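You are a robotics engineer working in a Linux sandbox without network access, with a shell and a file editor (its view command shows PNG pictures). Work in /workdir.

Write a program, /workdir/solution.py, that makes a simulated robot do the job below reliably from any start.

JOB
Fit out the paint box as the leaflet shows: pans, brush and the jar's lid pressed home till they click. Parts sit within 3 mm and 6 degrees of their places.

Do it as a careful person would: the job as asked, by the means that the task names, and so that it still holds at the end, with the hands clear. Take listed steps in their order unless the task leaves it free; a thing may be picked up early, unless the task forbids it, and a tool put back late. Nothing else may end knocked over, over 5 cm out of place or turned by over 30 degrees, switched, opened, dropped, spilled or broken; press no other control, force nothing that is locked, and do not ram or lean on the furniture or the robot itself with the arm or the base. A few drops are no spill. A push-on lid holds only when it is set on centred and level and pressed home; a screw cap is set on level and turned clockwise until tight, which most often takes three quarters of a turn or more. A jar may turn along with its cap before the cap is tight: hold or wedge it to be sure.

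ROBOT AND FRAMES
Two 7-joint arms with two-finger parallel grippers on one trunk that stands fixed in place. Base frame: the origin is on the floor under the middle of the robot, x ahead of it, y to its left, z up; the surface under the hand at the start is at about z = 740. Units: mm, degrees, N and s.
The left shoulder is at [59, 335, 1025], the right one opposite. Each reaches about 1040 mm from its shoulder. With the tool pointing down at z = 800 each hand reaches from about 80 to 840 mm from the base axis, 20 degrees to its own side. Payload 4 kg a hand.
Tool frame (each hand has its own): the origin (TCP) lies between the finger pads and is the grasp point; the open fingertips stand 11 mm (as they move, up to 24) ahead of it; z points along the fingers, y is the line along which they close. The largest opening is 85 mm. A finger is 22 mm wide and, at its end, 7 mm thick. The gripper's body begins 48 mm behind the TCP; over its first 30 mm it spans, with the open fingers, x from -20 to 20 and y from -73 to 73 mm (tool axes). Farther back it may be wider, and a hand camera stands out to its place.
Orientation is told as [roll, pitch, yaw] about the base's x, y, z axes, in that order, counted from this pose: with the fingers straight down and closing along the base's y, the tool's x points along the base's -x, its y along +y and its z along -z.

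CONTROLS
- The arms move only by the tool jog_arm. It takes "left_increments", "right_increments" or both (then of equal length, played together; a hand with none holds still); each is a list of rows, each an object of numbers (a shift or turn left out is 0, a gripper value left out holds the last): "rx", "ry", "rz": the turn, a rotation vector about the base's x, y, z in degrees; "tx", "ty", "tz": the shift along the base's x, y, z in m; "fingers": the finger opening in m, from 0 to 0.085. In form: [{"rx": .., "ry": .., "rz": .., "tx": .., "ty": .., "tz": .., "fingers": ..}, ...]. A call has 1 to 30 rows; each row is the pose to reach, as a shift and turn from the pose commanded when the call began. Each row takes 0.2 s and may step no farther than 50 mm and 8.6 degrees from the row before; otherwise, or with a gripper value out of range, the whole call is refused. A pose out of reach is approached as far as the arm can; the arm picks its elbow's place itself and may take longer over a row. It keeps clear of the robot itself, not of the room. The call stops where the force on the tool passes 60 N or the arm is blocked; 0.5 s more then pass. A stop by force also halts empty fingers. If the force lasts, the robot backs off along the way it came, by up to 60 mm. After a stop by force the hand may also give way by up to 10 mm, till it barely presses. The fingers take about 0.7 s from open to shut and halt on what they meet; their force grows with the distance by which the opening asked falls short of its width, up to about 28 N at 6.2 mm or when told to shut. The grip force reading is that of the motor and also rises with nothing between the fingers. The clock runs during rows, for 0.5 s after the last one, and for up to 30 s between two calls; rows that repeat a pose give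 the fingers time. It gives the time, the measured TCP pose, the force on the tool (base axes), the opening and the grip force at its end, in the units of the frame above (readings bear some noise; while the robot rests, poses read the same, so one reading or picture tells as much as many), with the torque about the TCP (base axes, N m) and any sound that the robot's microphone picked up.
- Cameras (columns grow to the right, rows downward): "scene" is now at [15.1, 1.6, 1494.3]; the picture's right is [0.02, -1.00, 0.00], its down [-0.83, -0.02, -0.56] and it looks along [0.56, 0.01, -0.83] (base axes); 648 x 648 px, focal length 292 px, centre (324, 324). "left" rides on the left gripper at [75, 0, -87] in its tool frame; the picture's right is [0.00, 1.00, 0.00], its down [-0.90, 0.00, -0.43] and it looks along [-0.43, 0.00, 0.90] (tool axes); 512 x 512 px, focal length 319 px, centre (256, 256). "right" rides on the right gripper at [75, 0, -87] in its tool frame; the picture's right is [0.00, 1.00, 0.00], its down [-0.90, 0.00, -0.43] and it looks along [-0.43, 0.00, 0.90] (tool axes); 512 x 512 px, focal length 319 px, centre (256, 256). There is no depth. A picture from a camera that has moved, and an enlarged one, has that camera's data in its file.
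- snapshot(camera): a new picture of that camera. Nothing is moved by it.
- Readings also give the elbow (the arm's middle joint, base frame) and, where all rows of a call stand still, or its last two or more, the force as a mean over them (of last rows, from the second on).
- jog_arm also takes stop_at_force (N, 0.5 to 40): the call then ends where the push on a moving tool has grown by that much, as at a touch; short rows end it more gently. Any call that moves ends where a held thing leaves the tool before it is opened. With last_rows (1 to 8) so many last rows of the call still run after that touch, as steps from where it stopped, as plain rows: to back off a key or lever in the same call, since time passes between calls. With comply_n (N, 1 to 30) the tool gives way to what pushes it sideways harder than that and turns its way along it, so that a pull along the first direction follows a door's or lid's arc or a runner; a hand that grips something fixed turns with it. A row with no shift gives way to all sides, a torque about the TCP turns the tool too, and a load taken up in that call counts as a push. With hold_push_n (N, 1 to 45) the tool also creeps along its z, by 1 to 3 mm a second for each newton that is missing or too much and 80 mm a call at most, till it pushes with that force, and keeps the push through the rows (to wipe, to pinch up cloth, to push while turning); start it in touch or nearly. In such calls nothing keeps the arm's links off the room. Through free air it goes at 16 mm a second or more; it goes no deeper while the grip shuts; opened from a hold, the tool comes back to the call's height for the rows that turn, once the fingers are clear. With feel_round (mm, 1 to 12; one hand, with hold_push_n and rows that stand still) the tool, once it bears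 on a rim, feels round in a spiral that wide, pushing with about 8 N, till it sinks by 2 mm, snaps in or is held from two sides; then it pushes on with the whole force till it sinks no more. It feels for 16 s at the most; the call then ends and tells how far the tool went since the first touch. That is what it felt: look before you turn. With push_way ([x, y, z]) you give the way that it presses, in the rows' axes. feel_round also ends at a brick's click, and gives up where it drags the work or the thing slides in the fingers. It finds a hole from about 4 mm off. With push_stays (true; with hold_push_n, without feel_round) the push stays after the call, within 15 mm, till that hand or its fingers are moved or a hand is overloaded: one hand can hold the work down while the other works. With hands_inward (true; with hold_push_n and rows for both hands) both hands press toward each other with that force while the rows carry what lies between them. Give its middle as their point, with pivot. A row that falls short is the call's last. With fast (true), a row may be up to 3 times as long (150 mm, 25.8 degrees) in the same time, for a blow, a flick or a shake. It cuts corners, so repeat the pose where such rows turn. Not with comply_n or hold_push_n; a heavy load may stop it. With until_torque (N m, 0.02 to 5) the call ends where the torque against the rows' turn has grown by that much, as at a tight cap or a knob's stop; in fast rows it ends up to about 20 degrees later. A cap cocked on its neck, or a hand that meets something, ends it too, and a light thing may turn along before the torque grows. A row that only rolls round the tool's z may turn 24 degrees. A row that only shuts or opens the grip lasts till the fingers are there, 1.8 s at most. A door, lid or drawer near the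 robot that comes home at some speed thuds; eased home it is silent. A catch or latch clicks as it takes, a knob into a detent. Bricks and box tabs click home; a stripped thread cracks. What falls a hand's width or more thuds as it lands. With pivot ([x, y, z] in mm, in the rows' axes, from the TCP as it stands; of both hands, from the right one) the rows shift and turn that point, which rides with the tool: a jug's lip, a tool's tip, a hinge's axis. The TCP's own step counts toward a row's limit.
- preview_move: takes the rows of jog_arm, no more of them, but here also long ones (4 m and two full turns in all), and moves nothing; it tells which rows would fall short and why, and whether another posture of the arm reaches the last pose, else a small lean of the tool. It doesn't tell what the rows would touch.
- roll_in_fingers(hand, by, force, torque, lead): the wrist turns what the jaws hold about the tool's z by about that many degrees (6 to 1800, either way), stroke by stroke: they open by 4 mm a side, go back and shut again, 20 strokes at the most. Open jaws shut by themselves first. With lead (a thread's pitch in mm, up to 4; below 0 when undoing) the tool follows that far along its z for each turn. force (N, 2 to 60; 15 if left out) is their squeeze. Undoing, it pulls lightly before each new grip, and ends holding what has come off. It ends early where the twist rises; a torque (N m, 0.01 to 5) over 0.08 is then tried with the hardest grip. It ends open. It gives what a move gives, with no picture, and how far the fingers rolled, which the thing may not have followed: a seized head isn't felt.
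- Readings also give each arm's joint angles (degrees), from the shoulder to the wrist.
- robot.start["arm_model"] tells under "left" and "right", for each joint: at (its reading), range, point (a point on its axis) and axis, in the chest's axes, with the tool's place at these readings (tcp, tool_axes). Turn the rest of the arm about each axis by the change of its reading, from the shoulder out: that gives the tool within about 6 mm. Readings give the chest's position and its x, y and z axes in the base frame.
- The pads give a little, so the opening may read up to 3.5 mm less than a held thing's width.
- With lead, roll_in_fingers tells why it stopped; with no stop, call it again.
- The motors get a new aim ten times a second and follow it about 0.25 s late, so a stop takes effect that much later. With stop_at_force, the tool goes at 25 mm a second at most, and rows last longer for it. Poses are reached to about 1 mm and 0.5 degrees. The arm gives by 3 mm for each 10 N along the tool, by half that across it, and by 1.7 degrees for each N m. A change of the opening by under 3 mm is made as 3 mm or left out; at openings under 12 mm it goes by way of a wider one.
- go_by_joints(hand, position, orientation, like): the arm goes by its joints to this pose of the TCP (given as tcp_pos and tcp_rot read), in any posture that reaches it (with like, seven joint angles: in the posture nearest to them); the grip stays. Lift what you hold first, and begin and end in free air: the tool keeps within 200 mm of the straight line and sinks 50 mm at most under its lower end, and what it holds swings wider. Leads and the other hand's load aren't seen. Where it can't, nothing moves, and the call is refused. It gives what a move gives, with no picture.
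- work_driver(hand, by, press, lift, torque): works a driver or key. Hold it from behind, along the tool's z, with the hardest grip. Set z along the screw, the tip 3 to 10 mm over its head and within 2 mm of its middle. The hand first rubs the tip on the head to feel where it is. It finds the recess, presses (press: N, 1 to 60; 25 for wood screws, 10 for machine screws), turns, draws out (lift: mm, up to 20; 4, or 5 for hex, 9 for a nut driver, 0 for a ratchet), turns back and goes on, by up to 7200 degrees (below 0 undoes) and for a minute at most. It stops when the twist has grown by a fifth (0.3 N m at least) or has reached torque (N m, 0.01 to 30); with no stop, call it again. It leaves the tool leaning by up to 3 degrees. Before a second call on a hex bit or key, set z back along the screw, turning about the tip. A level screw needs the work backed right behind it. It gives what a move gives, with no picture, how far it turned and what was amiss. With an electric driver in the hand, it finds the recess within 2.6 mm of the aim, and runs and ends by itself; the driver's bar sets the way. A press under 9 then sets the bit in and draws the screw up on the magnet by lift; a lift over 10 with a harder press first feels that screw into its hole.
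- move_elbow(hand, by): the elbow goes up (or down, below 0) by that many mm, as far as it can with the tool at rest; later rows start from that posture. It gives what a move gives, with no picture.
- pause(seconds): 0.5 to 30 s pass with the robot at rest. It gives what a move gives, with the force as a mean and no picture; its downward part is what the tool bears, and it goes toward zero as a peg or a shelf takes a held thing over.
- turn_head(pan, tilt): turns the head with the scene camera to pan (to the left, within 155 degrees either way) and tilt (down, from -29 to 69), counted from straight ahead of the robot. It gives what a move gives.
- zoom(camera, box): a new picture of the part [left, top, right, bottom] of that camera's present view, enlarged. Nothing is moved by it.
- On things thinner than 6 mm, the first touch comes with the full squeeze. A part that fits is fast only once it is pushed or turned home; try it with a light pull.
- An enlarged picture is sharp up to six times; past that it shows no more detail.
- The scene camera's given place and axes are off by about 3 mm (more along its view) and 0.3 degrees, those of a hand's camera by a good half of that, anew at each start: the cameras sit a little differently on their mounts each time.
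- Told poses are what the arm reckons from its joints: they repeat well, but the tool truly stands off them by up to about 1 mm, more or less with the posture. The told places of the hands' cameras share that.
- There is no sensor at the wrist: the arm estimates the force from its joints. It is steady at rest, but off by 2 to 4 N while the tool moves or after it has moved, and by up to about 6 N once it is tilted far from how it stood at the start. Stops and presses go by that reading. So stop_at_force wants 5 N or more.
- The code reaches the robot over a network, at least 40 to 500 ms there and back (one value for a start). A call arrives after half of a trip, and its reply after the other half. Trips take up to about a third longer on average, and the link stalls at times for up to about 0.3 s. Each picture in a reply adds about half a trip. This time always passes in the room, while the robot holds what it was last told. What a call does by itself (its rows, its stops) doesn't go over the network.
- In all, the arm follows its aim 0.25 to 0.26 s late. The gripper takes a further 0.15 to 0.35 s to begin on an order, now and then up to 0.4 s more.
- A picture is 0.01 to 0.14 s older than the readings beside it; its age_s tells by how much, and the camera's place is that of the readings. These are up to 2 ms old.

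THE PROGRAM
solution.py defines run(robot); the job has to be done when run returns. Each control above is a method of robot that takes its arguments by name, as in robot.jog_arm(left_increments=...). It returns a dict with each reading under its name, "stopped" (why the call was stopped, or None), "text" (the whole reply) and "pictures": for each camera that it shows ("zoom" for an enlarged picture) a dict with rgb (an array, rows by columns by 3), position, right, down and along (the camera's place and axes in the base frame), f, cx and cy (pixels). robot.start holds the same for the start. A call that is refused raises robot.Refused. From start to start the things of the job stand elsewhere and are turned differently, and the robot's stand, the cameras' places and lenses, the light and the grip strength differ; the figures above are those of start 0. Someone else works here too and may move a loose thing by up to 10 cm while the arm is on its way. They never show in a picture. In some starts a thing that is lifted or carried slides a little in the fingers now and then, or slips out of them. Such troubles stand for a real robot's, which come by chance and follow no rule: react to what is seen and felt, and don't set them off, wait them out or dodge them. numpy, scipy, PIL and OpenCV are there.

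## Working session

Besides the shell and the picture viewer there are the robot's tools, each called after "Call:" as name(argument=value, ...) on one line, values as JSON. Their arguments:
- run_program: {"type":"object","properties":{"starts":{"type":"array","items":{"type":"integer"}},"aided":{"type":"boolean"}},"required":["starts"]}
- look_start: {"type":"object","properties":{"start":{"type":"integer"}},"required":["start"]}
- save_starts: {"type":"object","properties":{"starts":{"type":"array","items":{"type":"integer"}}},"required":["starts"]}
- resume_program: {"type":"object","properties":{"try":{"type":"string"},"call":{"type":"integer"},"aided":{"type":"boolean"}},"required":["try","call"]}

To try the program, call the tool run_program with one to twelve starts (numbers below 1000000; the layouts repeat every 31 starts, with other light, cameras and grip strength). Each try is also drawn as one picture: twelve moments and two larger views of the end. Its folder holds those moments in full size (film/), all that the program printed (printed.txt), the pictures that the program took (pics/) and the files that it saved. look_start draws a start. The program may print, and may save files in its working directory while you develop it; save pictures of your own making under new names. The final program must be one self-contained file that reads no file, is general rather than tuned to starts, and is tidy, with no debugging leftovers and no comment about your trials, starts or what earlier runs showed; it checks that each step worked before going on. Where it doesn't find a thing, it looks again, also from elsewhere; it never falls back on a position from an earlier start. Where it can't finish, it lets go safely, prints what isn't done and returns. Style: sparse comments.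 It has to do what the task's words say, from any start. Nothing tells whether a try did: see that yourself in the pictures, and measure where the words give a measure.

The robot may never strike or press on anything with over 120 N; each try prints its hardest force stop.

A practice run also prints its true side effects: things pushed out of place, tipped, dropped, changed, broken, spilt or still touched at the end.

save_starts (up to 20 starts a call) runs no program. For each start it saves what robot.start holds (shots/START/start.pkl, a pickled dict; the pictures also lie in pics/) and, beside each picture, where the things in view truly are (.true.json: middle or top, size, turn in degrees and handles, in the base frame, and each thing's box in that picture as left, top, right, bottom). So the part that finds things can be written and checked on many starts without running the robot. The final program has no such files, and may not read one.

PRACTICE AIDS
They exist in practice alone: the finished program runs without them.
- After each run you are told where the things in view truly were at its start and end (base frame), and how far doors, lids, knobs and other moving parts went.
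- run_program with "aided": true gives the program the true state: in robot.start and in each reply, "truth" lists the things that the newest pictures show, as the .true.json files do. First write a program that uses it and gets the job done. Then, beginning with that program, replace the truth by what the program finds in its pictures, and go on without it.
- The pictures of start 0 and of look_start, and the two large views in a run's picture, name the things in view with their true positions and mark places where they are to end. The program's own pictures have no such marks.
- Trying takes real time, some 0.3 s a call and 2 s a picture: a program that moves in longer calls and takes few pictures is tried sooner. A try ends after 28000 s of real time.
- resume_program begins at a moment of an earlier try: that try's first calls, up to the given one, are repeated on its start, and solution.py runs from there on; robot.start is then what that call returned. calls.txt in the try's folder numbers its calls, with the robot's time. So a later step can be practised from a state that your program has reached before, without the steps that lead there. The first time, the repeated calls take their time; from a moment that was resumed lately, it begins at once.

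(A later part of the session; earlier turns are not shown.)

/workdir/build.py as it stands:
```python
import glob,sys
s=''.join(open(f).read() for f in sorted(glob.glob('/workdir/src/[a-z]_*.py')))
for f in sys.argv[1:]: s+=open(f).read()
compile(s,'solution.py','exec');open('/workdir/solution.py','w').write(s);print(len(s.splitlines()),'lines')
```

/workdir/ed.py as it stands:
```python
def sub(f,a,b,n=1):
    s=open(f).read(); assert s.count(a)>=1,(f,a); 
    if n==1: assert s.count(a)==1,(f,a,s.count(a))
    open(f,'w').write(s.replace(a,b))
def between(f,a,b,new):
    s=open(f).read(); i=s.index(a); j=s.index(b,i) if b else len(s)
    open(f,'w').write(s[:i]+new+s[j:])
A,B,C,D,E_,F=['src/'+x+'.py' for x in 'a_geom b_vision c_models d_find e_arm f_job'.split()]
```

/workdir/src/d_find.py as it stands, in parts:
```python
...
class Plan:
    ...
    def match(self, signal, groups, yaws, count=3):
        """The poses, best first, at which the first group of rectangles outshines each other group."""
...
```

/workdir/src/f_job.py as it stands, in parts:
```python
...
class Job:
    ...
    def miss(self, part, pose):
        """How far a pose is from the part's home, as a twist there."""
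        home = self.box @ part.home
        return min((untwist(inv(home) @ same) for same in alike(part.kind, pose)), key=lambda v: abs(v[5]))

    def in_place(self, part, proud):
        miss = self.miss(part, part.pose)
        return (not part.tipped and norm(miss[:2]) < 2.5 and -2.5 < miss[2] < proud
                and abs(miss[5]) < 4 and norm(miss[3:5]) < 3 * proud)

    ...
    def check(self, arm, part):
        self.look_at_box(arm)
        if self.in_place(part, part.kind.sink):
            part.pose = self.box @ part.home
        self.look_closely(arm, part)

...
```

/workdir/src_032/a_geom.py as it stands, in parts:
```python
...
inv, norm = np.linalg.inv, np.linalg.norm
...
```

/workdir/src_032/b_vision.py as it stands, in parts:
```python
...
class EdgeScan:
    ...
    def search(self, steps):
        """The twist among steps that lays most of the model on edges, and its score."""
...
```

```bash
cd /workdir; cat > scan.py <<'E'
import sys,glob,re,collections
for run in sys.argv[1:]:
  for f in sorted(glob.glob(f'runs/{run}_*/log.txt')):
    L=open(f).read().split('\n'); out=[]; cur=''
    takes=collections.Counter()
    for i,l in enumerate(L):
        m=re.match(r"take \['([^']+)'",l)
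        if m: takes[m[1]]+=1
        m=re.search(r'fit_closely (.*?) (\[.*\]|None) q([\d.]+)',l)
        if m and float(m[3])<0.72: out.append(f'close {m[1]} q{m[3]}')
        m=re.search(r'fit_held (.*?) slip \[(.*)\] q([\d.]+)',l)
        if m and float(m[3])<0.62: out.append(f'held {m[1]} q{m[3]}')
        m=re.search(r'fit_box.*\), ([\d.]+)\)',l)
        if m and float(m[1])<0.42 and i>20: out.append(f'box q{m[1]}')
        if re.search(r'(fit_box|fit_held) !!',l) and i>20: out.append(l.strip()[:14])
        if re.match(r'  check.*False',l): out.append(re.sub(r' +',' ',l.strip())[:60])
        if 'feel_round' in l: out.append('feelround')
        if 'pop' in l or 'thud' in l: out.append('heard '+l.split('heard')[1][:12])
        if re.match(r'(push_along|drag_along|stand_up|press) ',l): out.append(l.split()[0])
        m=re.match(r'  insp (.*?) (\[.*\]|False) ([\d.]+)',l)
        if m and float(m[3])<0.6: out.append(f'insp {m[1]} {m[3]}')
        m=re.search(r'find_part (.*?) \[.*\] s([\d.]+)',l)
        if m and float(m[2])<0.2: out.append(f'find {m[1]} {m[2]}')
    print(f.split('/')[1],{k:v for k,v in takes.items() if v>2},'; '.join(out))
E
python3 scan.py 033 035
```

```text
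033_start131 {} feelround; feelround; feelround
033_start132 {} 
033_start133 {} feelround; feelround; close jar q0.44
033_start134 {} feelround; box q0.4
033_start135 {'pan 2': 4, 'pan 7': 3, 'pan 8': 3, 'brush': 3} close pan 7 T28 q0.36; close pan 7 T28 q0.53; close pan 7 T28 q0.61; close pan 7 T28 q0.58; close pan 7 T28 q0.00; close pan 7 T28 q0.59; close pan 7 T28 q0.57; close pan 7 T28 q0.00; close pan 7 T28 q0.00; close pan 7 T14 q0.00; close pan 7 T14 q0.00; close pan 7 T14 q0.00; close pan 7 T14 q0.00; close pan 7 T14 q0.00; close pan 7 T14 q0.00; close pan 7 T14 q0.00; close pan 7 T14 q0.00; check brush [-0.03 1.65 -5.16 -7.94 0. 0.04] False 5.5s; heard : pop']; feelround
033_start136 {} check pan 7 [ 0.6 -0.6 1.38 0.01 2.56 -0.05] False 4.8s; press
033_start137 {} feelround; check brush [-0.46 1.65 -4.86 -7.89 -0. -0.05] False 6.8s
033_start138 {} feelround; feelround; close pan 4 T28 q0.35; close pan 4 T28 q0.67; close pan 4 T28 q0.00; close pan 4 T28 q0.67; close pan 4 T28 q0.00; close pan 4 T28 q0.32; close pan 4 T28 q0.44; close pan 4 T28 q0.70; close pan 4 T14 q0.00; close pan 4 T14 q0.00; close pan 4 T14 q0.00; close pan 4 T14 q0.00; close pan 4 T14 q0.00; close pan 4 T14 q0.00; close pan 4 T14 q0.00; close pan 4 T14 q0.00; feelround
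033_start152 {} feelround; feelround; check brush [ 0.58 -1.31 -0.15 -0.01 0.24 -0.06] False 3.7s; press; feelround; feelround
033_start154 {} check pan 8 [-0.27 -0.29 2.26 11.68 -0.3 0.14] False 3.6s; press; check pan 8 [-0.05 -0.31 2.3 11.66 -0.15 0.06] False 3.8s; press; check pan 8 [ 0.21 -0.34 2.27 11.6 -0.13 0.14] False 4.1s; press; check pan 8 [ 0.37 -0.18 2.47 11.53 -0.12 0.03] False 3.4s; feelround
033_start161 {} feelround; check pan 5 [-0.01 0.92 0.89 -0.5 0.26 -0.53] False 3.1s; press
033_start176 {'pan 1': 3} 
035_start156 {} check pan 7 [ 0.09 -0.32 0.69 -1.49 -0.33 0.11] False 3.7s; press; feelround; feelround
035_start157 {} feelround
035_start158 {} check pan 7 [-0.31 0.68 0.69 -0.47 0.4 0.46] False 3.8s; press; feelround
035_start159 {} check pan 4 [-0.52 0.8 0.74 0.33 -0.09 -0.07] False 3.7s; press; feelround
035_start160 {} feelround
035_start162 {'pan 7': 3} check pan 3 [-0.1 0.95 0.84 0.25 0.2 -0.74] False 4.3s; press
035_start163 {} feelround
035_start164 {'pan 4': 3} check pan 8 [-0.31 -0.57 2.45 9.03 0.09 -0.02] False 3.1s; press; check pan 8 [ 0.45 -0.16 2.61 9.13 0.13 -0.49] False 3.4s; press; check pan 8 [ 0.55 -0.07 2.61 9.11 0.18 -0.52] False 3.3s; press; check pan 8 [ 0.23 -0.3 2.11 12.04 0.1 -1.57] False 5.3s
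035_start165 {} check pan 7 [-0.46 -0.92 0.79 0.14 0.24 -1.06] False 3.4s; press; feelround
035_start166 {} close pan 7 q0.37; feelround
035_start177 {} close pan 1 q0.32; check pan 2 [-0.06 0.32 0.66 -5.67 -3.09 -0.42] False 7.3s; press; feelround; check brush [ 0. 1.32 0. -0. 0. -0. ] False 4.9s; press
035_start179 {} feelround
```

```bash
cd /workdir; awk '/approach \[.pan 8/{f=1} /approach \[.brush/{f=0} f' runs/035_start164/log.txt | grep -vE "snapshot|zoom|find_part" | cut -c1-175 | awk '/^insert/{f=1} f' | grep -vE " n[13]  " ; echo; awk '/approach \[.pan 8/{f=1} /approach \[.brush/{f=0} f' runs/033_start154/log.txt | grep -vE "snapshot|zoom|find_part" | cut -c1-175 | awk '/^insert/{f=1} f' | head -14
```

```text
insert ['right', 'pan 8']
  #173 t330 r n13  [684.7, -54.2, 803.6] [0.0, 0.2, -89.5] F [-1.7, -0.1, -1.0] op 44.9  
  fit_box (array([643.53,  58.85, 745.89,   0.02,   0.01,   0.11]), 0.73) 0.2s
  fit_held pan 8 slip [ 0.48  1.07 -1.34  0.13 -1.06  0.14] q0.95  0.1s
  #177 t335 r n12 {'stop_at_force': 7} [685.8, -55.4, 784.4] [0.0, 1.5, -90.0] F [-0.2, -0.1, 2.3] op 44.9 the force on the tool ch 
  #178 t339 r n18 {'stop_at_force': 22} [686.2, -56.2, 779.9] [0.0, 1.4, -90.0] F [-1.3, -0.4, 1.4] op 44.9 the force on the tool ch 
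  fit_box (array([643.45,  58.82, 745.93,   0.02,  -0.  ,   0.15]), 0.76) 0.2s
  fit_closely pan 8 [685.53 -56.45 766.34   9.05   0.1    0.12] q0.95  0.2s
  check pan 8 [-0.31 -0.57  2.45  9.03  0.09 -0.02] False 3.1s
press ['right', 'pan 8']
  fingertips_on ('right', array([685.84, -55.88, 788.37,   0.  ,   0.  , -89.85])) 0.0s
  #184 t350 r n28 {'stop_at_force': 32} [687.7, -52.4, 792.6] [0.0, 1.0, -89.6] F [-0.5, 0.4, 0.8] op 0.0 the force on the tool ch 
  fit_box (array([643.47,  59.04, 745.99,   0.01,   0.  ,   0.12]), 0.77) 0.3s
  fit_closely pan 8 [686.25 -55.84 766.58   9.14   0.14  -0.38] q0.98  0.1s
  check pan 8 [ 0.45 -0.16  2.61  9.13  0.13 -0.49] False 3.4s
press ['right', 'pan 8']
  fingertips_on ('right', array([685.8 , -55.68, 788.45,   0.  ,   0.  , -89.88])) 0.0s
  #190 t361 r n28 {'stop_at_force': 32} [686.6, -55.0, 792.3] [0.1, 0.1, -89.8] F [-0.9, 0.0, 3.5] op 0.0 the force on the tool ch 
  fit_box (array([643.62,  59.06, 745.93,   0.02,  -0.  ,   0.09]), 0.72) 0.2s
  fit_closely pan 8 [686.45 -55.74 766.49   9.13   0.19  -0.43] q0.96  0.1s
  check pan 8 [ 0.55 -0.07  2.61  9.11  0.18 -0.52] False 3.3s
press ['right', 'pan 8']
  fingertips_on ('right', array([685.9 , -55.68, 788.36,   0.  ,   0.  , -89.91])) 0.0s
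  #196 t371 r n28 {'stop_at_force': 32} [686.5, -54.5, 792.5] [0.2, 0.3, -89.9] F [-2.3, -0.5, 2.7] op 0.0 the force on the tool ch 
  fit_box (array([643.47,  58.92, 745.93,   0.02,   0.  ,   0.13]), 0.72) 0.3s
  fit_closely pan 8 [686.04 -56.1  766.01  12.06   0.12  -1.44] q0.99  0.1s
  check pan 8 [ 0.23 -0.3   2.11 12.04  0.1  -1.57] False 5.3s
approach ['pan 8']
  plan right lean 0.0 tcp [ 0.    0.   18.24] w45 op61 yaw -92 spot [514.39  -0.29   0.13] 1.6s
  fit_closely pan 8 [686.42 -55.78 766.12  12.     0.1   -1.43] q0.99  0.1s
  plan right lean 0.0 tcp [ 0.    0.   15.09] w45 op61 yaw -91 spot None 0.0s
take ['pan 8', '']
  #205 t382 r n2  [685.8, -65.7, 815.3] [-0.7, 12.1, -91.7] F [-0.9, 1.7, -0.6] op 60.5  
  #206 t385 r n9 {'stop_at_force': 10} [686.3, -58.3, 780.6] [-0.2, 12.2, -91.5] F [0.0, 1.1, -0.4] op 60.5  
insert ['right', 'pan 8']
  #208 t388 r n4  [686.2, -55.9, 802.9] [0.0, 0.0, -90.0] F [0.5, 0.4, 0.0] op 44.9  
  fit_box (array([643.43,  59.06, 745.79,   0.04,  -0.  ,   0.07]), 0.68) 0.2s
  fit_held pan 8 slip [ 0.34 -0.25 -0.94 -0.24 -0.46 -0.02] q0.87  0.2s
  #212 t393 r n13 {'stop_at_force': 7} [686.1, -55.3, 779.8] [-0.1, 0.1, -90.0] F [-0.5, 0.7, -0.7] op 44.9 the force on the tool ch 
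  #213 t396 r n18 {'stop_at_force': 22} [685.9, -55.5, 778.4] [0.0, 0.2, -90.0] F [-1.4, 1.2, -0.9] op 44.9 the force on the tool ch ['heard: snap']
  fit_box (array([643.53,  59.19, 745.87,   0.03,  -0.01,   0.07]), 0.74) 0.2s
  fit_closely pan 8 [685.89 -56.14 763.64  -0.04   0.34   0.09] q0.98  0.2s
  check pan 8 [ 0.12 -0.57 -0.18 -0.07  0.35  0.02] True 3.3s

insert ['right', 'pan 8']
  #166 t332 r n10  [686.1, -205.9, 803.7] [0.1, 0.4, -90.0] F [-1.1, -1.0, 0.5] op 44.9  
  fit_box (array([644.24, -91.06, 745.87,   0.03,  -0.  ,   0.03]), 0.64) 0.4s
  fit_held pan 8 slip [ 0.81  0.05 -2.05  0.3  -1.75 -0.25] q0.86  0.2s
  #169 t334 r n1  [686.9, -204.1, 791.0] [-0.2, 1.6, -89.6] F [-0.4, -0.8, 0.5] op 44.9  
  #170 t337 r n13 {'stop_at_force': 7} [686.5, -204.8, 784.3] [-0.3, 1.9, -89.6] F [0.4, 0.0, 0.6] op 44.9 the force on the tool ch 
  #171 t340 r n18 {'stop_at_force': 22} [686.2, -204.7, 783.3] [-0.2, 2.2, -89.5] F [0.1, -0.6, 1.8] op 44.9 the force on the tool ch 
  #172 t342 r n1  [686.3, -204.7, 783.2] [-0.2, 1.7, -90.0] F [-1.5, -1.3, 2.1] op 52.9  
  #173 t343 r n3  [685.6, -205.6, 828.8] [-0.2, 1.7, -90.0] F [0.7, -1.3, -0.6] op 52.9  
  fit_box (array([644.28, -91.07, 745.88,   0.01,  -0.01,   0.  ]), 0.71) 0.2s
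  fit_closely pan 8 [ 686.11 -206.16  766.11   11.7    -0.3     0.14] q0.92  0.2s
  check pan 8 [-0.27 -0.29  2.26 11.68 -0.3   0.14] False 3.6s
press ['right', 'pan 8']
  fingertips_on ('right', array([ 686.38, -205.87,  788.33,    0.  ,    0.  ,  -90.  ])) 0.0s
```

```bash
cd /workdir; cat > slips.py <<'E'
import glob,re,collections
C=collections.Counter(); n=0
for f in sorted(glob.glob('runs/*/log.txt')):
    t=open(f).read()
    if 'DROP' in t or 'TIP' in t or 'fitted' in '' : continue
    if "approach ['lid']" not in t: continue
    n+=1; L=t.split('\n'); cur=None; last=None; start=None
    for i,l in enumerate(L):
        m=re.match(r"take \['([^']+)'",l)
        if m: cur=m[1]; start=None
        m=re.match(r"  #\d+ t(\d+) . n(\d+) (\{.*\})? ?\[([^\]]*)\]",l)
        if m: prev,last=last,(int(m[1]),int(m[2]),[round(float(x)) for x in m[4].split(',')])
        if '!! the part slipped' in l and not L[i-1].count('!!'):
            C[cur]+=1
            if not cur.startswith('pan'): print(f.split('/')[1],cur,prev,last)
print(n,sorted(C.items()))
E
python3 slips.py
```

```text
023_start119 lid (576, 1, [696, -388, 771]) (580, 19, [680, -214, 821])
031_start129 mixing dish (402, 1, [729, -362, 777]) (404, 17, [689, -209, 814])
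034_start146 brush (427, 1, [586, -98, 781]) (429, 8, [544, -68, 808])
034_start146 brush (446, 1, [583, -51, 783]) (448, 3, [588, -52, 807])
034_start146 brush (466, 1, [585, -51, 783]) (467, 3, [588, -52, 804])
034_start148 brush (473, 1, [586, -49, 782]) (474, 6, [575, -48, 816])
58 [('brush', 4), ('lid', 1), ('mixing dish', 1), ('pan 1', 2), ('pan 2', 3), ('pan 3', 1), ('pan 4', 4), ('pan 6', 2), ('pan 7', 6), ('pan 8', 1)]
```

```bash
cd /workdir; export OMP_NUM_THREADS=1; python3 - <<'E'
from ed import *
sub(F,'''norm(miss[3:5]) < 3 * proud)''','''norm(miss[3:5]) < 5 + proud / 2)''')
E
cp -r src src_035; python3 build.py dbg.py
```

```text
1603 lines
```

Call:
run_program(starts=[167,168,169,170,171,172,173,174,175,178,180,181])

```text
start 167: the program ran to its end; ended at 597 s after 278 calls; force stops 0; side effects: none; picture: runs/036_start167/film.png
truly, at the start (base frame, mm): mixing dish middle [718.0, -295.0, 754.0], turned -94.0 degrees; water jar middle [628.0, -255.0, 765.0], turned -80.0 degrees; paint pan middle [691.0, 152.0, 753.0], turned 22.0 degrees; paint pan middle [747.0, 104.0, 753.0], turned 12.0 degrees; paint pan middle [705.0, 398.0, 747.0], turned -115.0 degrees; paint pan middle [755.0, 323.0, 753.0], turned 92.0 degrees; paint pan middle [607.0, 317.0, 753.0], turned 127.0 degrees; paint pan middle [689.0, 217.0, 753.0], turned -53.0 degrees; paint pan middle [750.0, 200.0, 753.0], turned -154.0 degrees; paint pan middle [546.0, 133.0, 753.0], turned 66.0 degrees; jar lid middle [682.0, -398.0, 752.0], turned 76.0 degrees; travel brush middle [537.0, -300.0, 758.0], turned -90.0 degrees; paint parts board middle [623.0, -40.0, 749.0], turned -90.0 degrees; paint box middle [643.0, -40.0, 753.0], turned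 -90.0 degrees; paint box leaflet middle [896.0, -50.0, 873.0], turned -90.0 degrees; teal stitched napkin middle [586.0, 552.0, 741.0], its own corners [[718.0, 431.0, 741.0], [709.0, 675.0, 742.0], [462.0, 668.0, 741.0], [471.0, 424.0, 743.0]], 100% lying open
truly, at the end (base frame, mm): mixing dish middle [628.0, 21.0, 758.0], turned -90.0 degrees; water jar middle [619.0, -135.0, 769.0], turned 0.0 degrees; paint pan middle [686.0, 75.0, 757.0], turned -90.0 degrees; paint pan middle [686.0, 42.0, 757.0], turned -90.0 degrees; paint pan middle [687.0, 9.0, 757.0], turned -90.0 degrees; paint pan middle [687.0, -24.0, 757.0], turned 90.0 degrees; paint pan middle [687.0, -57.0, 757.0], turned 90.0 degrees; paint pan middle [687.0, -90.0, 757.0], turned -90.0 degrees; paint pan middle [687.0, -123.0, 757.0], turned 90.0 degrees; paint pan middle [687.0, -156.0, 757.0], turned 90.0 degrees; jar lid middle [619.0, -135.0, 787.0], turned -179.0 degrees; travel brush middle [588.0, -3.0, 758.0], turned -90.0 degrees; teal stitched napkin middle [586.0, 552.0, 741.0], its own corners [[718.0, 431.0, 741.0], [709.0, 675.0, 742.0], [462.0, 668.0, 741.0], [471.0, 424.0, 743.0]], 100% lying open
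The paint box is fitted out.
calls 278 t 596.2

start 168: the program ran to its end; ended at 547 s after 301 calls; force stops 0; side effects: none; picture: runs/036_start168/film.png
truly, at the start (base frame, mm): mixing dish middle [697.0, -466.0, 754.0], turned 79.0 degrees; water jar middle [632.0, -327.0, 765.0], turned -63.0 degrees; paint pan middle [612.0, 60.0, 753.0], turned -113.0 degrees; paint pan middle [756.0, 4.0, 753.0], turned 39.0 degrees; paint pan middle [484.0, 137.0, 753.0], turned 154.0 degrees; paint pan middle [782.0, 114.0, 753.0], turned 160.0 degrees; paint pan middle [471.0, 242.0, 753.0], turned 170.0 degrees; paint pan middle [468.0, -44.0, 753.0], turned 111.0 degrees; paint pan middle [752.0, 242.0, 753.0], turned 66.0 degrees; paint pan middle [688.0, 226.0, 753.0], turned -3.0 degrees; jar lid middle [624.0, -474.0, 752.0], turned -94.0 degrees; travel brush middle [537.0, -400.0, 758.0], turned -90.0 degrees; paint parts board middle [623.0, -140.0, 749.0], turned -90.0 degrees; paint box middle [643.0, -140.0, 753.0], turned -90.0 degrees
truly, at the end (base frame, mm): mixing dish middle [629.0, -77.0, 758.0], turned 90.0 degrees; water jar middle [619.0, -233.0, 769.0], turned 0.0 degrees; paint pan middle [686.0, -23.0, 757.0], turned -90.0 degrees; paint pan middle [686.0, -56.0, 757.0], turned 90.0 degrees; paint pan middle [686.0, -89.0, 757.0], turned 90.0 degrees; paint pan middle [686.0, -122.0, 757.0], turned 90.0 degrees; paint pan middle [686.0, -155.0, 757.0], turned 90.0 degrees; paint pan middle [686.0, -188.0, 757.0], turned 90.0 degrees; paint pan middle [686.0, -221.0, 757.0], turned -90.0 degrees; paint pan middle [686.0, -254.0, 757.0], turned -90.0 degrees; jar lid middle [619.0, -233.0, 787.0],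 turned 27.0 degrees; travel brush middle [587.0, -101.0, 758.0], turned -90.0 degrees; teal stitched napkin middle [586.0, 452.0, 741.0], its own corners [[718.0, 331.0, 741.0], [709.0, 575.0, 742.0], [462.0, 568.0, 741.0], [471.0, 324.0, 743.0]], 100% lying open
mixing dish: the part slipped out of the fingers
The paint box is fitted out.
calls 301 t 547.0

start 169: the program ran to its end; ended at 483 s after 251 calls; force stops 0; side effects: none; picture: runs/036_start169/film.png
truly, at the start (base frame, mm): mixing dish middle [730.0, -367.0, 754.0], turned 129.0 degrees; water jar middle [628.0, -255.0, 765.0], turned -80.0 degrees; paint pan middle [646.0, 156.0, 753.0], turned -80.0 degrees; paint pan middle [756.0, 71.0, 753.0], turned 32.0 degrees; paint pan middle [465.0, 150.0, 753.0], turned -54.0 degrees; paint pan middle [741.0, 354.0, 751.0], turned 63.0 degrees; paint pan middle [560.0, 234.0, 753.0], turned 118.0 degrees; paint pan middle [657.0, 247.0, 753.0], turned -57.0 degrees; paint pan middle [776.0, 266.0, 753.0], turned -88.0 degrees; paint pan middle [638.0, 354.0, 751.0], turned -176.0 degrees; jar lid middle [592.0, -361.0, 752.0], turned -162.0 degrees; travel brush middle [537.0, -300.0, 758.0], turned -90.0 degrees; paint parts board middle [623.0, -40.0, 749.0], turned -90.0 degrees; paint box middle [643.0, -40.0, 753.0], turned -90.0 degrees; paint box leaflet middle [893.0, -40.0, 873.0], turned -90.0 degrees
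truly, at the end (base frame, mm): mixing dish middle [628.0, 22.0, 758.0], turned 90.0 degrees; water jar middle [618.0, -135.0, 769.0], turned 1.0 degrees; paint pan middle [685.0, 76.0, 757.0], turned -90.0 degrees; paint pan middle [685.0, 43.0, 757.0], turned 90.0 degrees; paint pan middle [685.0, 10.0, 757.0], turned -90.0 degrees; paint pan middle [686.0, -23.0, 757.0], turned 90.0 degrees; paint pan middle [686.0, -56.0, 757.0], turned 90.0 degrees; paint pan middle [686.0, -89.0, 757.0], turned -90.0 degrees; paint pan middle [686.0, -122.0, 757.0], turned -90.0 degrees; paint pan middle [686.0, -155.0, 757.0], turned 90.0 degrees; jar lid middle [618.0, -135.0, 787.0], turned 169.0 degrees; travel brush middle [586.0, -2.0, 758.0], turned -90.0 degrees; teal stitched napkin middle [586.0, 552.0, 741.0], its own corners [[718.0, 431.0, 741.0], [709.0, 675.0, 742.0], [462.0, 668.0, 741.0], [471.0, 424.0, 743.0]], 100% lying open
The paint box is fitted out.
calls 251 t 482.6

start 170: the program ran to its end; ended at 432 s after 241 calls; force stops 0; side effects: none; picture: runs/036_start170/film.png
truly, at the start (base frame, mm): mixing dish middle [769.0, -296.0, 754.0], turned 101.0 degrees; water jar middle [730.0, -134.0, 765.0], turned -98.0 degrees; paint pan middle [751.0, 155.0, 753.0], turned 165.0 degrees; paint pan middle [707.0, 267.0, 753.0], turned 30.0 degrees; paint pan middle [492.0, 307.0, 753.0], turned -24.0 degrees; paint pan middle [793.0, 322.0, 751.0], turned -103.0 degrees; paint pan middle [508.0, 392.0, 753.0], turned -157.0 degrees; paint pan middle [531.0, 119.0, 753.0], turned -22.0 degrees; paint pan middle [764.0, 456.0, 751.0], turned 13.0 degrees; paint pan middle [555.0, 265.0, 753.0], turned 30.0 degrees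; jar lid middle [661.0, -313.0, 752.0], turned -148.0 degrees; travel brush middle [537.0, -200.0, 758.0], turned -90.0 degrees; paint parts board middle [623.0, 60.0, 749.0], turned -90.0 degrees; paint box middle [643.0, 60.0, 753.0], turned -90.0 degrees
truly, at the end (base frame, mm): mixing dish middle [628.0, 122.0, 758.0], turned 90.0 degrees; water jar middle [617.0, -35.0, 769.0], turned 0.0 degrees; paint pan middle [685.0, 176.0, 757.0], turned 90.0 degrees; paint pan middle [685.0, 143.0, 757.0], turned -90.0 degrees; paint pan middle [685.0, 110.0, 757.0], turned -90.0 degrees; paint pan middle [685.0, 77.0, 757.0], turned 91.0 degrees; paint pan middle [685.0, 44.0, 757.0], turned 90.0 degrees; paint pan middle [686.0, 11.0, 757.0], turned -90.0 degrees; paint pan middle [686.0, -22.0, 757.0], turned -90.0 degrees; paint pan middle [686.0, -55.0, 757.0], turned 90.0 degrees; jar lid middle [617.0, -35.0, 787.0], turned -30.0 degrees; travel brush middle [586.0, 98.0, 758.0], turned -90.0 degrees; teal stitched napkin middle [586.0, 652.0, 741.0], its own corners [[718.0, 531.0, 741.0], [709.0, 775.0, 742.0], [462.0, 768.0, 741.0], [471.0, 524.0, 743.0]], 100% lying open
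The paint box is fitted out.
calls 241 t 432.2

start 171: the program ran to its end; ended at 432 s after 245 calls; force stops 0; side effects: none; picture: runs/036_start171/film.png
truly, at the start (base frame, mm): mixing dish middle [727.0, -277.0, 754.0], turned -178.0 degrees; water jar middle [622.0, -137.0, 765.0], turned -161.0 degrees; paint pan middle [628.0, 261.0, 753.0], turned -96.0 degrees; paint pan middle [693.0, 258.0, 753.0], turned -120.0 degrees; paint pan middle [600.0, 456.0, 751.0], turned -16.0 degrees; paint pan middle [749.0, 348.0, 753.0], turned 2.0 degrees; paint pan middle [522.0, 107.0, 753.0], turned 163.0 degrees; paint pan middle [495.0, 257.0, 753.0], turned 112.0 degrees; paint pan middle [774.0, 410.0, 753.0], turned -159.0 degrees; paint pan middle [601.0, 373.0, 753.0], turned 6.0 degrees; jar lid middle [587.0, -296.0, 752.0], turned 157.0 degrees; travel brush middle [537.0, -200.0, 758.0], turned -90.0 degrees; paint parts board middle [623.0, 60.0, 749.0], turned -90.0 degrees; paint box middle [643.0, 60.0, 753.0], turned -90.0 degrees
truly, at the end (base frame, mm): mixing dish middle [628.0, 121.0, 758.0], turned -90.0 degrees; water jar middle [618.0, -35.0, 769.0], turned -90.0 degrees; paint pan middle [686.0, 175.0, 757.0], turned -90.0 degrees; paint pan middle [686.0, 142.0, 757.0], turned -90.0 degrees; paint pan middle [686.0, 109.0, 757.0], turned -89.0 degrees; paint pan middle [686.0, 76.0, 757.0], turned -90.0 degrees; paint pan middle [686.0, 43.0, 757.0], turned 90.0 degrees; paint pan middle [686.0, 10.0, 757.0], turned 90.0 degrees; paint pan middle [686.0, -23.0, 757.0], turned 90.0 degrees; paint pan middle [686.0, -56.0, 757.0], turned -90.0 degrees; jar lid middle [618.0, -35.0, 787.0], turned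 -82.0 degrees; travel brush middle [587.0, 97.0, 758.0], turned -90.0 degrees; teal stitched napkin middle [586.0, 652.0, 741.0], its own corners [[718.0, 531.0, 741.0], [709.0, 775.0, 742.0], [462.0, 768.0, 741.0], [471.0, 524.0, 743.0]], 100% lying open
The paint box is fitted out.
calls 245 t 432.0

start 172: the program ran to its end; ended at 400 s after 235 calls; force stops 0; side effects: none; picture: runs/036_start172/film.png
truly, at the start (base frame, mm): mixing dish middle [754.0, -259.0, 754.0], turned -134.0 degrees; water jar middle [651.0, -118.0, 765.0], turned -71.0 degrees; paint pan middle [742.0, 242.0, 753.0], turned 127.0 degrees; paint pan middle [755.0, 105.0, 753.0], turned 173.0 degrees; paint pan middle [497.0, 281.0, 753.0], turned -84.0 degrees; paint pan middle [793.0, 385.0, 751.0], turned -6.0 degrees; paint pan middle [494.0, 490.0, 747.0], turned 10.0 degrees; paint pan middle [495.0, 56.0, 753.0], turned -9.0 degrees; paint pan middle [739.0, 317.0, 753.0], turned 93.0 degrees; paint pan middle [601.0, 353.0, 753.0], turned 110.0 degrees; jar lid middle [578.0, -280.0, 752.0], turned 156.0 degrees; travel brush middle [537.0, -200.0, 758.0], turned -90.0 degrees; paint parts board middle [623.0, 60.0, 749.0], turned -90.0 degrees; paint box middle [643.0, 60.0, 753.0], turned -90.0 degrees; teal stitched napkin middle [586.0, 652.0, 741.0], its own corners [[718.0, 531.0, 741.0], [709.0, 775.0, 742.0], [462.0, 768.0, 741.0], [471.0, 524.0, 743.0]], 100% lying open
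truly, at the end (base frame, mm): mixing dish middle [627.0, 123.0, 758.0], turned -90.0 degrees; water jar middle [616.0, -34.0, 769.0], turned 0.0 degrees; paint pan middle [685.0, 176.0, 757.0], turned 90.0 degrees; paint pan middle [685.0, 143.0, 757.0], turned 90.0 degrees; paint pan middle [685.0, 110.0, 757.0], turned -90.0 degrees; paint pan middle [685.0, 77.0, 757.0], turned -90.0 degrees; paint pan middle [685.0, 44.0, 757.0], turned -90.0 degrees; paint pan middle [685.0, 11.0, 757.0], turned -90.0 degrees; paint pan middle [685.0, -22.0, 757.0], turned 90.0 degrees; paint pan middle [685.0, -55.0, 757.0], turned 90.0 degrees; jar lid middle [616.0, -34.0, 787.0], turned -115.0 degrees; travel brush middle [586.0, 98.0, 758.0], turned -90.0 degrees; teal stitched napkin middle [586.0, 652.0, 741.0], its own corners [[718.0, 531.0, 741.0], [709.0, 775.0, 742.0], [462.0, 768.0, 741.0], [471.0, 524.0, 743.0]], 100% lying open
The paint box is fitted out.
calls 235 t 399.8

start 173: the program ran to its end; ended at 493 s after 241 calls; force stops 0; side effects: none; picture: runs/036_start173/film.png
truly, at the start (base frame, mm): mixing dish middle [775.0, -273.0, 754.0], turned 96.0 degrees; water jar middle [617.0, -132.0, 765.0], turned 144.0 degrees; paint pan middle [628.0, 261.0, 753.0], turned -96.0 degrees; paint pan middle [738.0, 245.0, 753.0], turned -146.0 degrees; paint pan middle [672.0, 453.0, 751.0], turned -169.0 degrees; paint pan middle [789.0, 433.0, 752.0], turned 33.0 degrees; paint pan middle [539.0, 454.0, 750.0], turned 102.0 degrees; paint pan middle [550.0, 261.0, 753.0], turned 8.0 degrees; paint pan middle [791.0, 332.0, 752.0], turned 52.0 degrees; paint pan middle [477.0, 173.0, 753.0], turned 175.0 degrees; jar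 lid middle [666.0, -311.0, 752.0], turned 157.0 degrees; travel brush middle [537.0, -200.0, 758.0], turned -90.0 degrees; paint parts board middle [623.0, 60.0, 749.0], turned -90.0 degrees; paint box middle [643.0, 60.0, 753.0], turned -90.0 degrees; teal stitched napkin middle [586.0, 652.0, 741.0], its own corners [[718.0, 530.0, 741.0], [709.0, 774.0, 742.0], [463.0, 768.0, 741.0], [471.0, 524.0, 743.0]], 100% lying open
truly, at the end (base frame, mm): mixing dish middle [628.0, 122.0, 758.0], turned 90.0 degrees; water jar middle [618.0, -35.0, 769.0], turned -180.0 degrees; paint pan middle [686.0, 175.0, 757.0], turned -90.0 degrees; paint pan middle [686.0, 142.0, 757.0], turned 90.0 degrees; paint pan middle [686.0, 109.0, 757.0], turned 89.0 degrees; paint pan middle [686.0, 76.0, 757.0], turned -90.0 degrees; paint pan middle [686.0, 43.0, 757.0], turned 90.0 degrees; paint pan middle [686.0, 10.0, 757.0], turned -90.0 degrees; paint pan middle [686.0, -23.0, 757.0], turned -90.0 degrees; paint pan middle [686.0, -56.0, 757.0], turned 90.0 degrees; jar lid middle [618.0, -35.0, 787.0], turned 126.0 degrees; travel brush middle [587.0, 97.0, 758.0], turned -90.0 degrees; teal stitched napkin middle [586.0, 652.0, 741.0], its own corners [[718.0, 530.0, 741.0], [709.0, 774.0, 742.0], [463.0, 768.0, 741.0], [471.0, 524.0, 743.0]], 100% lying open
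The paint box is fitted out.
calls 241 t 492.0

start 174: the program ran to its end; ended at 494 s after 252 calls; force stops 0; side effects: none; picture: runs/036_start174/film.png
truly, at the start (base frame, mm): mixing dish middle [764.0, -276.0, 754.0], turned -90.0 degrees; water jar middle [629.0, -115.0, 765.0], turned 10.0 degrees; paint pan middle [657.0, 255.0, 753.0], turned -78.0 degrees; paint pan middle [756.0, 222.0, 753.0], turned -47.0 degrees; paint pan middle [699.0, 329.0, 753.0], turned 93.0 degrees; paint pan middle [722.0, 432.0, 753.0], turned -103.0 degrees; paint pan middle [483.0, 414.0, 753.0], turned -8.0 degrees; paint pan middle [576.0, 252.0, 753.0], turned 85.0 degrees; paint pan middle [799.0, 309.0, 751.0], turned 80.0 degrees; paint pan middle [465.0, 217.0, 753.0], turned -101.0 degrees; jar lid middle [611.0, -310.0, 752.0], turned 166.0 degrees; travel brush middle [537.0, -200.0, 758.0], turned -90.0 degrees; paint parts board middle [623.0, 60.0, 749.0], turned -90.0 degrees; paint box middle [643.0, 60.0, 753.0], turned -90.0 degrees; teal stitched napkin middle [586.0, 652.0, 741.0], its own corners [[718.0, 530.0, 741.0], [709.0, 774.0, 742.0], [463.0, 768.0, 741.0], [471.0, 524.0, 743.0]], 100% lying open
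truly, at the end (base frame, mm): mixing dish middle [629.0, 122.0, 758.0], turned -90.0 degrees; water jar middle [618.0, -35.0, 769.0], turned 90.0 degrees; paint pan middle [686.0, 176.0, 757.0], turned -90.0 degrees; paint pan middle [686.0, 143.0, 757.0], turned -90.0 degrees; paint pan middle [686.0, 110.0, 757.0], turned 90.0 degrees; paint pan middle [686.0, 77.0, 757.0], turned -90.0 degrees; paint pan middle [686.0, 44.0, 757.0], turned -90.0 degrees; paint pan middle [686.0, 11.0, 757.0], turned 90.0 degrees; paint pan middle [686.0, -22.0, 757.0], turned -90.0 degrees; paint pan middle [686.0, -55.0, 757.0], turned -90.0 degrees; jar lid middle [618.0, -35.0, 787.0], turned -77.0 degrees; travel brush middle [587.0, 98.0, 758.0], turned -90.0 degrees; teal stitched napkin middle [586.0, 652.0, 741.0], its own corners [[718.0, 530.0, 741.0], [709.0, 774.0, 742.0], [463.0, 768.0, 741.0], [471.0, 524.0, 743.0]], 100% lying open
The paint box is fitted out.
calls 252 t 493.4

start 175: the program ran to its end; ended at 399 s after 229 calls; force stops 0; side effects: none; picture: runs/036_start175/film.png
truly, at the start (base frame, mm): mixing dish middle [743.0, -307.0, 754.0], turned 167.0 degrees; water jar middle [752.0, -184.0, 765.0], turned 95.0 degrees; paint pan middle [753.0, 9.0, 753.0], turned -51.0 degrees; paint pan middle [759.0, 138.0, 753.0], turned 18.0 degrees; paint pan middle [494.0, 203.0, 753.0], turned -56.0 degrees; paint pan middle [789.0, 227.0, 752.0], turned -162.0 degrees; paint pan middle [626.0, 319.0, 753.0], turned 157.0 degrees; paint pan middle [704.0, 349.0, 751.0], turned -92.0 degrees; paint pan middle [718.0, 223.0, 753.0], turned -83.0 degrees; paint pan middle [533.0, 96.0, 753.0], turned -77.0 degrees;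 jar lid middle [686.0, -381.0, 752.0], turned -179.0 degrees; travel brush middle [537.0, -300.0, 758.0], turned -90.0 degrees; paint parts board middle [623.0, -40.0, 749.0], turned -90.0 degrees; paint box middle [643.0, -40.0, 753.0], turned -90.0 degrees
truly, at the end (base frame, mm): mixing dish middle [628.0, 21.0, 758.0], turned -90.0 degrees; water jar middle [617.0, -136.0, 769.0], turned 180.0 degrees; paint pan middle [686.0, 75.0, 757.0], turned -91.0 degrees; paint pan middle [685.0, 42.0, 757.0], turned -90.0 degrees; paint pan middle [685.0, 9.0, 757.0], turned -90.0 degrees; paint pan middle [685.0, -24.0, 757.0], turned 90.0 degrees; paint pan middle [685.0, -57.0, 757.0], turned 90.0 degrees; paint pan middle [685.0, -90.0, 757.0], turned -90.0 degrees; paint pan middle [685.0, -123.0, 757.0], turned -90.0 degrees; paint pan middle [685.0, -156.0, 757.0], turned -90.0 degrees; jar lid middle [617.0, -136.0, 787.0], turned -57.0 degrees; travel brush middle [586.0, -2.0, 758.0], turned -90.0 degrees; teal stitched napkin middle [586.0, 552.0, 741.0], its own corners [[718.0, 430.0, 741.0], [709.0, 674.0, 742.0], [463.0, 668.0, 741.0], [471.0, 424.0, 743.0]], 100% lying open
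The paint box is fitted out.
calls 229 t 398.8

start 178: the program ran to its end; ended at 509 s after 284 calls; force stops 0; side effects: none; picture: runs/036_start178/film.png
truly, at the start (base frame, mm): mixing dish middle [736.0, -298.0, 754.0], turned -115.0 degrees; water jar middle [618.0, -244.0, 765.0], turned -57.0 degrees; paint pan middle [761.0, 89.0, 753.0], turned 89.0 degrees; paint pan middle [744.0, 148.0, 753.0], turned -19.0 degrees; paint pan middle [519.0, -40.0, 753.0], turned 110.0 degrees; paint pan middle [794.0, 332.0, 751.0], turned 70.0 degrees; paint pan middle [675.0, 347.0, 752.0], turned -151.0 degrees; paint pan middle [592.0, 348.0, 752.0], turned -7.0 degrees; paint pan middle [785.0, 263.0, 753.0], turned -98.0 degrees; paint pan middle [531.0, 64.0, 753.0], turned 158.0 degrees; jar lid middle [650.0, -322.0, 752.0], turned 116.0 degrees; travel brush middle [537.0, -300.0, 758.0], turned -90.0 degrees; paint parts board middle [623.0, -40.0, 749.0], turned -90.0 degrees; paint box middle [643.0, -40.0, 753.0], turned -90.0 degrees; teal stitched napkin middle [586.0, 552.0, 741.0], its own corners [[718.0, 431.0, 741.0], [709.0, 675.0, 742.0], [462.0, 668.0, 741.0], [471.0, 424.0, 743.0]], 100% lying open
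truly, at the end (base frame, mm): mixing dish middle [627.0, 24.0, 758.0], turned -90.0 degrees; water jar middle [618.0, -133.0, 769.0], turned -90.0 degrees; paint pan middle [685.0, 77.0, 757.0], turned 90.0 degrees; paint pan middle [686.0, 44.0, 757.0], turned -90.0 degrees; paint pan middle [686.0, 11.0, 757.0], turned 90.0 degrees; paint pan middle [686.0, -22.0, 757.0], turned -90.0 degrees; paint pan middle [686.0, -55.0, 757.0], turned 90.0 degrees; paint pan middle [686.0, -88.0, 757.0], turned -90.0 degrees; paint pan middle [686.0, -121.0, 757.0], turned 90.0 degrees; paint pan middle [686.0, -154.0, 757.0], turned 90.0 degrees; jar lid middle [618.0, -133.0, 786.0], turned 147.0 degrees; travel brush middle [587.0, -1.0, 758.0], turned -90.0 degrees; teal stitched napkin middle [586.0, 552.0, 741.0], its own corners [[718.0, 431.0, 741.0], [709.0, 675.0, 742.0], [462.0, 668.0, 741.0], [471.0, 424.0, 743.0]], 100% lying open
The paint box is fitted out.
calls 284 t 509.2

start 180: the program ran to its end; ended at 562 s after 286 calls; force stops 0; side effects: none; picture: runs/036_start180/film.png
truly, at the start (base frame, mm): mixing dish middle [768.0, -245.0, 754.0], turned -94.0 degrees; water jar middle [659.0, -205.0, 765.0], turned -138.0 degrees; paint pan middle [674.0, 198.0, 753.0], turned 47.0 degrees; paint pan middle [768.0, 211.0, 753.0], turned -96.0 degrees; paint pan middle [537.0, 329.0, 753.0], turned -50.0 degrees; paint pan middle [773.0, 360.0, 753.0], turned 137.0 degrees; paint pan middle [533.0, 444.0, 747.0], turned 79.0 degrees; paint pan middle [690.0, 422.0, 747.0], turned 168.0 degrees; paint pan middle [849.0, 342.0, 750.0], turned 11.0 degrees; paint pan middle [541.0, 392.0, 753.0], turned 115.0 degrees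; jar lid middle [695.0, -317.0, 752.0], turned -43.0 degrees; travel brush middle [587.0, -250.0, 758.0], turned -90.0 degrees; teal stitched napkin middle [636.0, 602.0, 741.0], its own corners [[768.0, 481.0, 741.0], [759.0, 725.0, 742.0], [512.0, 718.0, 741.0], [521.0, 475.0, 743.0]], 100% lying open; paint parts board middle [673.0, 10.0, 749.0], turned -90.0 degrees; paint box middle [693.0, 10.0, 753.0], turned -90.0 degrees
truly, at the end (base frame, mm): mixing dish middle [678.0, 73.0, 758.0], turned -90.0 degrees; water jar middle [669.0, -84.0, 769.0], turned -90.0 degrees; paint pan middle [735.0, 126.0, 757.0], turned 90.0 degrees; paint pan middle [735.0, 93.0, 757.0], turned -90.0 degrees; paint pan middle [735.0, 60.0, 757.0], turned -90.0 degrees; paint pan middle [736.0, 27.0, 757.0], turned 90.0 degrees; paint pan middle [736.0, -6.0, 757.0], turned 90.0 degrees; paint pan middle [736.0, -39.0, 757.0], turned 90.0 degrees; paint pan middle [736.0, -72.0, 757.0], turned -90.0 degrees; paint pan middle [736.0, -105.0, 757.0], turned 90.0 degrees; jar lid middle [669.0, -84.0, 787.0], turned -76.0 degrees; travel brush middle [637.0, 48.0, 758.0], turned -90.0 degrees; teal stitched napkin middle [636.0, 602.0, 741.0], its own corners [[768.0, 481.0, 741.0], [759.0, 725.0, 742.0], [512.0, 718.0, 741.0], [521.0, 475.0, 743.0]], 100% lying open
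pan 1: pan 1 isn't where it was
pan 5: the part slipped out of the fingers
The paint box is fitted out.
calls 286 t 561.4

start 181: the program ran to its end; ended at 485 s after 275 calls; force stops 0; side effects: none; picture: runs/036_start181/film.png
truly, at the start (base frame, mm): mixing dish middle [735.0, -297.0, 754.0], turned 12.0 degrees; water jar middle [688.0, -175.0, 765.0], turned -86.0 degrees; paint pan middle [702.0, 222.0, 753.0], turned 70.0 degrees; paint pan middle [803.0, 139.0, 753.0], turned -76.0 degrees; paint pan middle [580.0, 125.0, 753.0], turned 160.0 degrees; paint pan middle [814.0, 404.0, 751.0], turned 50.0 degrees; paint pan middle [564.0, 276.0, 753.0], turned 126.0 degrees; paint pan middle [536.0, 376.0, 753.0], turned 13.0 degrees; paint pan middle [768.0, 273.0, 753.0], turned -83.0 degrees; paint pan middle [660.0, 347.0, 753.0], turned 99.0 degrees; jar lid middle [697.0, -384.0, 750.0], turned -168.0 degrees; travel brush middle [587.0, -250.0, 758.0], turned -90.0 degrees; paint parts board middle [673.0, 10.0, 749.0], turned -90.0 degrees; paint box middle [693.0, 10.0, 753.0], turned -90.0 degrees
truly, at the end (base frame, mm): mixing dish middle [679.0, 73.0, 758.0], turned 90.0 degrees; water jar middle [668.0, -84.0, 769.0], turned -90.0 degrees; paint pan middle [736.0, 126.0, 757.0], turned 90.0 degrees; paint pan middle [736.0, 93.0, 757.0], turned -90.0 degrees; paint pan middle [736.0, 60.0, 757.0], turned 90.0 degrees; paint pan middle [736.0, 27.0, 757.0], turned -90.0 degrees; paint pan middle [736.0, -6.0, 757.0], turned 90.0 degrees; paint pan middle [736.0, -39.0, 757.0], turned -90.0 degrees; paint pan middle [736.0, -72.0, 757.0], turned -90.0 degrees; paint pan middle [736.0, -105.0, 757.0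], turned 90.0 degrees; jar lid middle [668.0, -84.0, 787.0], turned -63.0 degrees; travel brush middle [637.0, 49.0, 758.0], turned -90.0 degrees; teal stitched napkin middle [636.0, 602.0, 741.0], its own corners [[768.0, 480.0, 741.0], [759.0, 724.0, 742.0], [513.0, 718.0, 741.0], [521.0, 474.0, 743.0]], 100% lying open
The paint box is fitted out.
calls 275 t 484.4
```

```bash
cd /workdir && ls && export OMP_NUM_THREADS=1 && python3 scan.py 036 2>&1 | tail -60
```

```text
a1.py
a2.py
a3.py
a4.py
b1.py
b2.py
b3.py
base.py
boxfits.pkl
brushrec.pkl
build.py
calbox.py
calpart.py
collect.py
data.py
dbg.py
dev.py
dr.sh
drop.py
drop2.py
drops.pkl
dump.py
ed.py
ends.py
far.py
final_022.py
fitbox.py
lay.py
lg.sh
mont.py
pics
q.pkl
rec.py
runs
scan.py
shots
skew.py
slips.py
sm.sh
solution.py
src
src_019
src_022
src_024
src_026
src_031
src_032
src_035
start0
surveys.pkl
t1.py
t10.py
t11.py
t12.py
t13.py
t14.py
t15.py
t16.py
t17.py
t18.py
t19.py
t2.py
t20.py
t21.py
t3.py
t4.py
t5.py
t6.py
t7.py
t8.py
t9.py
tab.py
tip.py
tri.py
v
x1.py
036_start167 {} find lid 0.18; check pan 7 [ 0.13 -0.32 1.05 0.16 1.56 0.7 ] False 5.5s; press; heard : pop']; press; press; press; press; press; press; press; press; press; press
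036_start168 {} feelround; check pan 4 [ 0.21 -0.16 1.27 -1.45 0.39 0.37] False 3.6s; press; close pan 7 q0.31; check pan 7 [-0.24 -1.05 0.9 0.36 -0.1 0.3 ] False 3.2s; press
036_start169 {} check pan 7 [ 0.17 -0.04 0.29 -6.55 3.25 0.18] False 8.2s; press
036_start170 {} feelround; feelround
036_start171 {} feelround; check pan 8 [-0.08 -0.49 2.52 -9.26 0.19 -0.07] False 3.9s
036_start172 {} feelround; feelround
036_start173 {} feelround
036_start174 {} check pan 4 [-0.26 0.79 1.28 0.29 0.01 0.35] False 3.7s; press
036_start175 {} 
036_start178 {} check pan 2 [0.27 0.26 1.15 0.13 0.2 0. ] False 3.5s; press; feelround; check pan 4 [-0.51 -0.46 0.81 -0.05 -0.04 -0.15] False 3.7s; press; check pan 6 [ 0.33 0.48 0.94 -2.15 0.7 0.17] False 3.7s; press; feelround
036_start180 {} close pan 1 q0.06
036_start181 {} 
```

```bash
cd /workdir && cat build.py && wc -l src/*.py && diff -r src src_035 && echo same
```

```text
import glob,sys
s=''.join(open(f).read() for f in sorted(glob.glob('/workdir/src/[a-z]_*.py')))
for f in sys.argv[1:]: s+=open(f).read()
compile(s,'solution.py','exec');open('/workdir/solution.py','w').write(s);print(len(s.splitlines()),'lines')
  108 src/a_geom.py
  170 src/b_vision.py
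  184 src/c_models.py
  242 src/d_find.py
  205 src/e_arm.py
  613 src/f_job.py
 1522 total
same
```

```bash
cd /workdir && ls runs | tail -15; d=runs/036_start167; ls $d; cat $d/printed.txt | head -60; grep -n -i -B6 -A6 "pop" $d/log.txt | cut -c1-260 | head -80
```

```text
035_start166
035_start177
035_start179
036_start167
036_start168
036_start169
036_start170
036_start171
036_start172
036_start173
036_start174
036_start175
036_start178
036_start180
036_start181
calls.txt
film
film.png
log.txt
pics
printed.txt
rec.pkl
solution.py
The paint box is fitted out.
calls 278 t 596.2
363-  #193 snapshot {'camera': 'right'} 
364-  fit_box (array([644.15, -40.13, 746.01,  -0.01,   0.  ,   0.07]), 0.63) 0.3s
365-  #194 zoom {'camera': 'right', 'box': [96, 118, 416, 438]} 
366-  fit_held mixing dish slip [ 0.23 -0.01  1.11  0.47  0.    0.01] q0.79  0.5s
367-  #195 t394 r n1  [629.1, 22.0, 790.1] [0.1, 0.1, -90.2] F [1.1, 0.1, -3.5] op 47.9  
368-  #196 t397 r n14 {'stop_at_force': 7} [627.9, 22.1, 778.8] [0.1, 0.1, -89.7] F [-0.3, -0.3, -0.3] op 47.9 the force on the tool ch 
369:  #197 t399 r n1  [629.3, 22.0, 778.4] [0.1, 0.1, -89.7] F [0.0, 0.0, -0.6] op 52.5  ['heard: pop']
370-  #198 t400 r n3  [628.6, 21.2, 822.6] [0.0, 0.1, -89.7] F [0.9, 0.4, -2.4] op 52.5  ['heard: snap']
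371-  #199 snapshot {'camera': 'right'} 
372-  fit_box (array([643.5 , -39.9 , 746.02,  -0.01,  -0.01,  -0.08]), 0.52) 1.0s
373-  #200 zoom {'camera': 'right', 'box': [119, 102, 391, 374]} 
374-  fit_closely mixing dish [627.83  21.58 764.95  -0.26  -0.23   0.11] q0.85  0.2s
375-  check mixing dish [-0.25 -0.15 -1.07 -0.25 -0.23  0.18] True 4.4s
```

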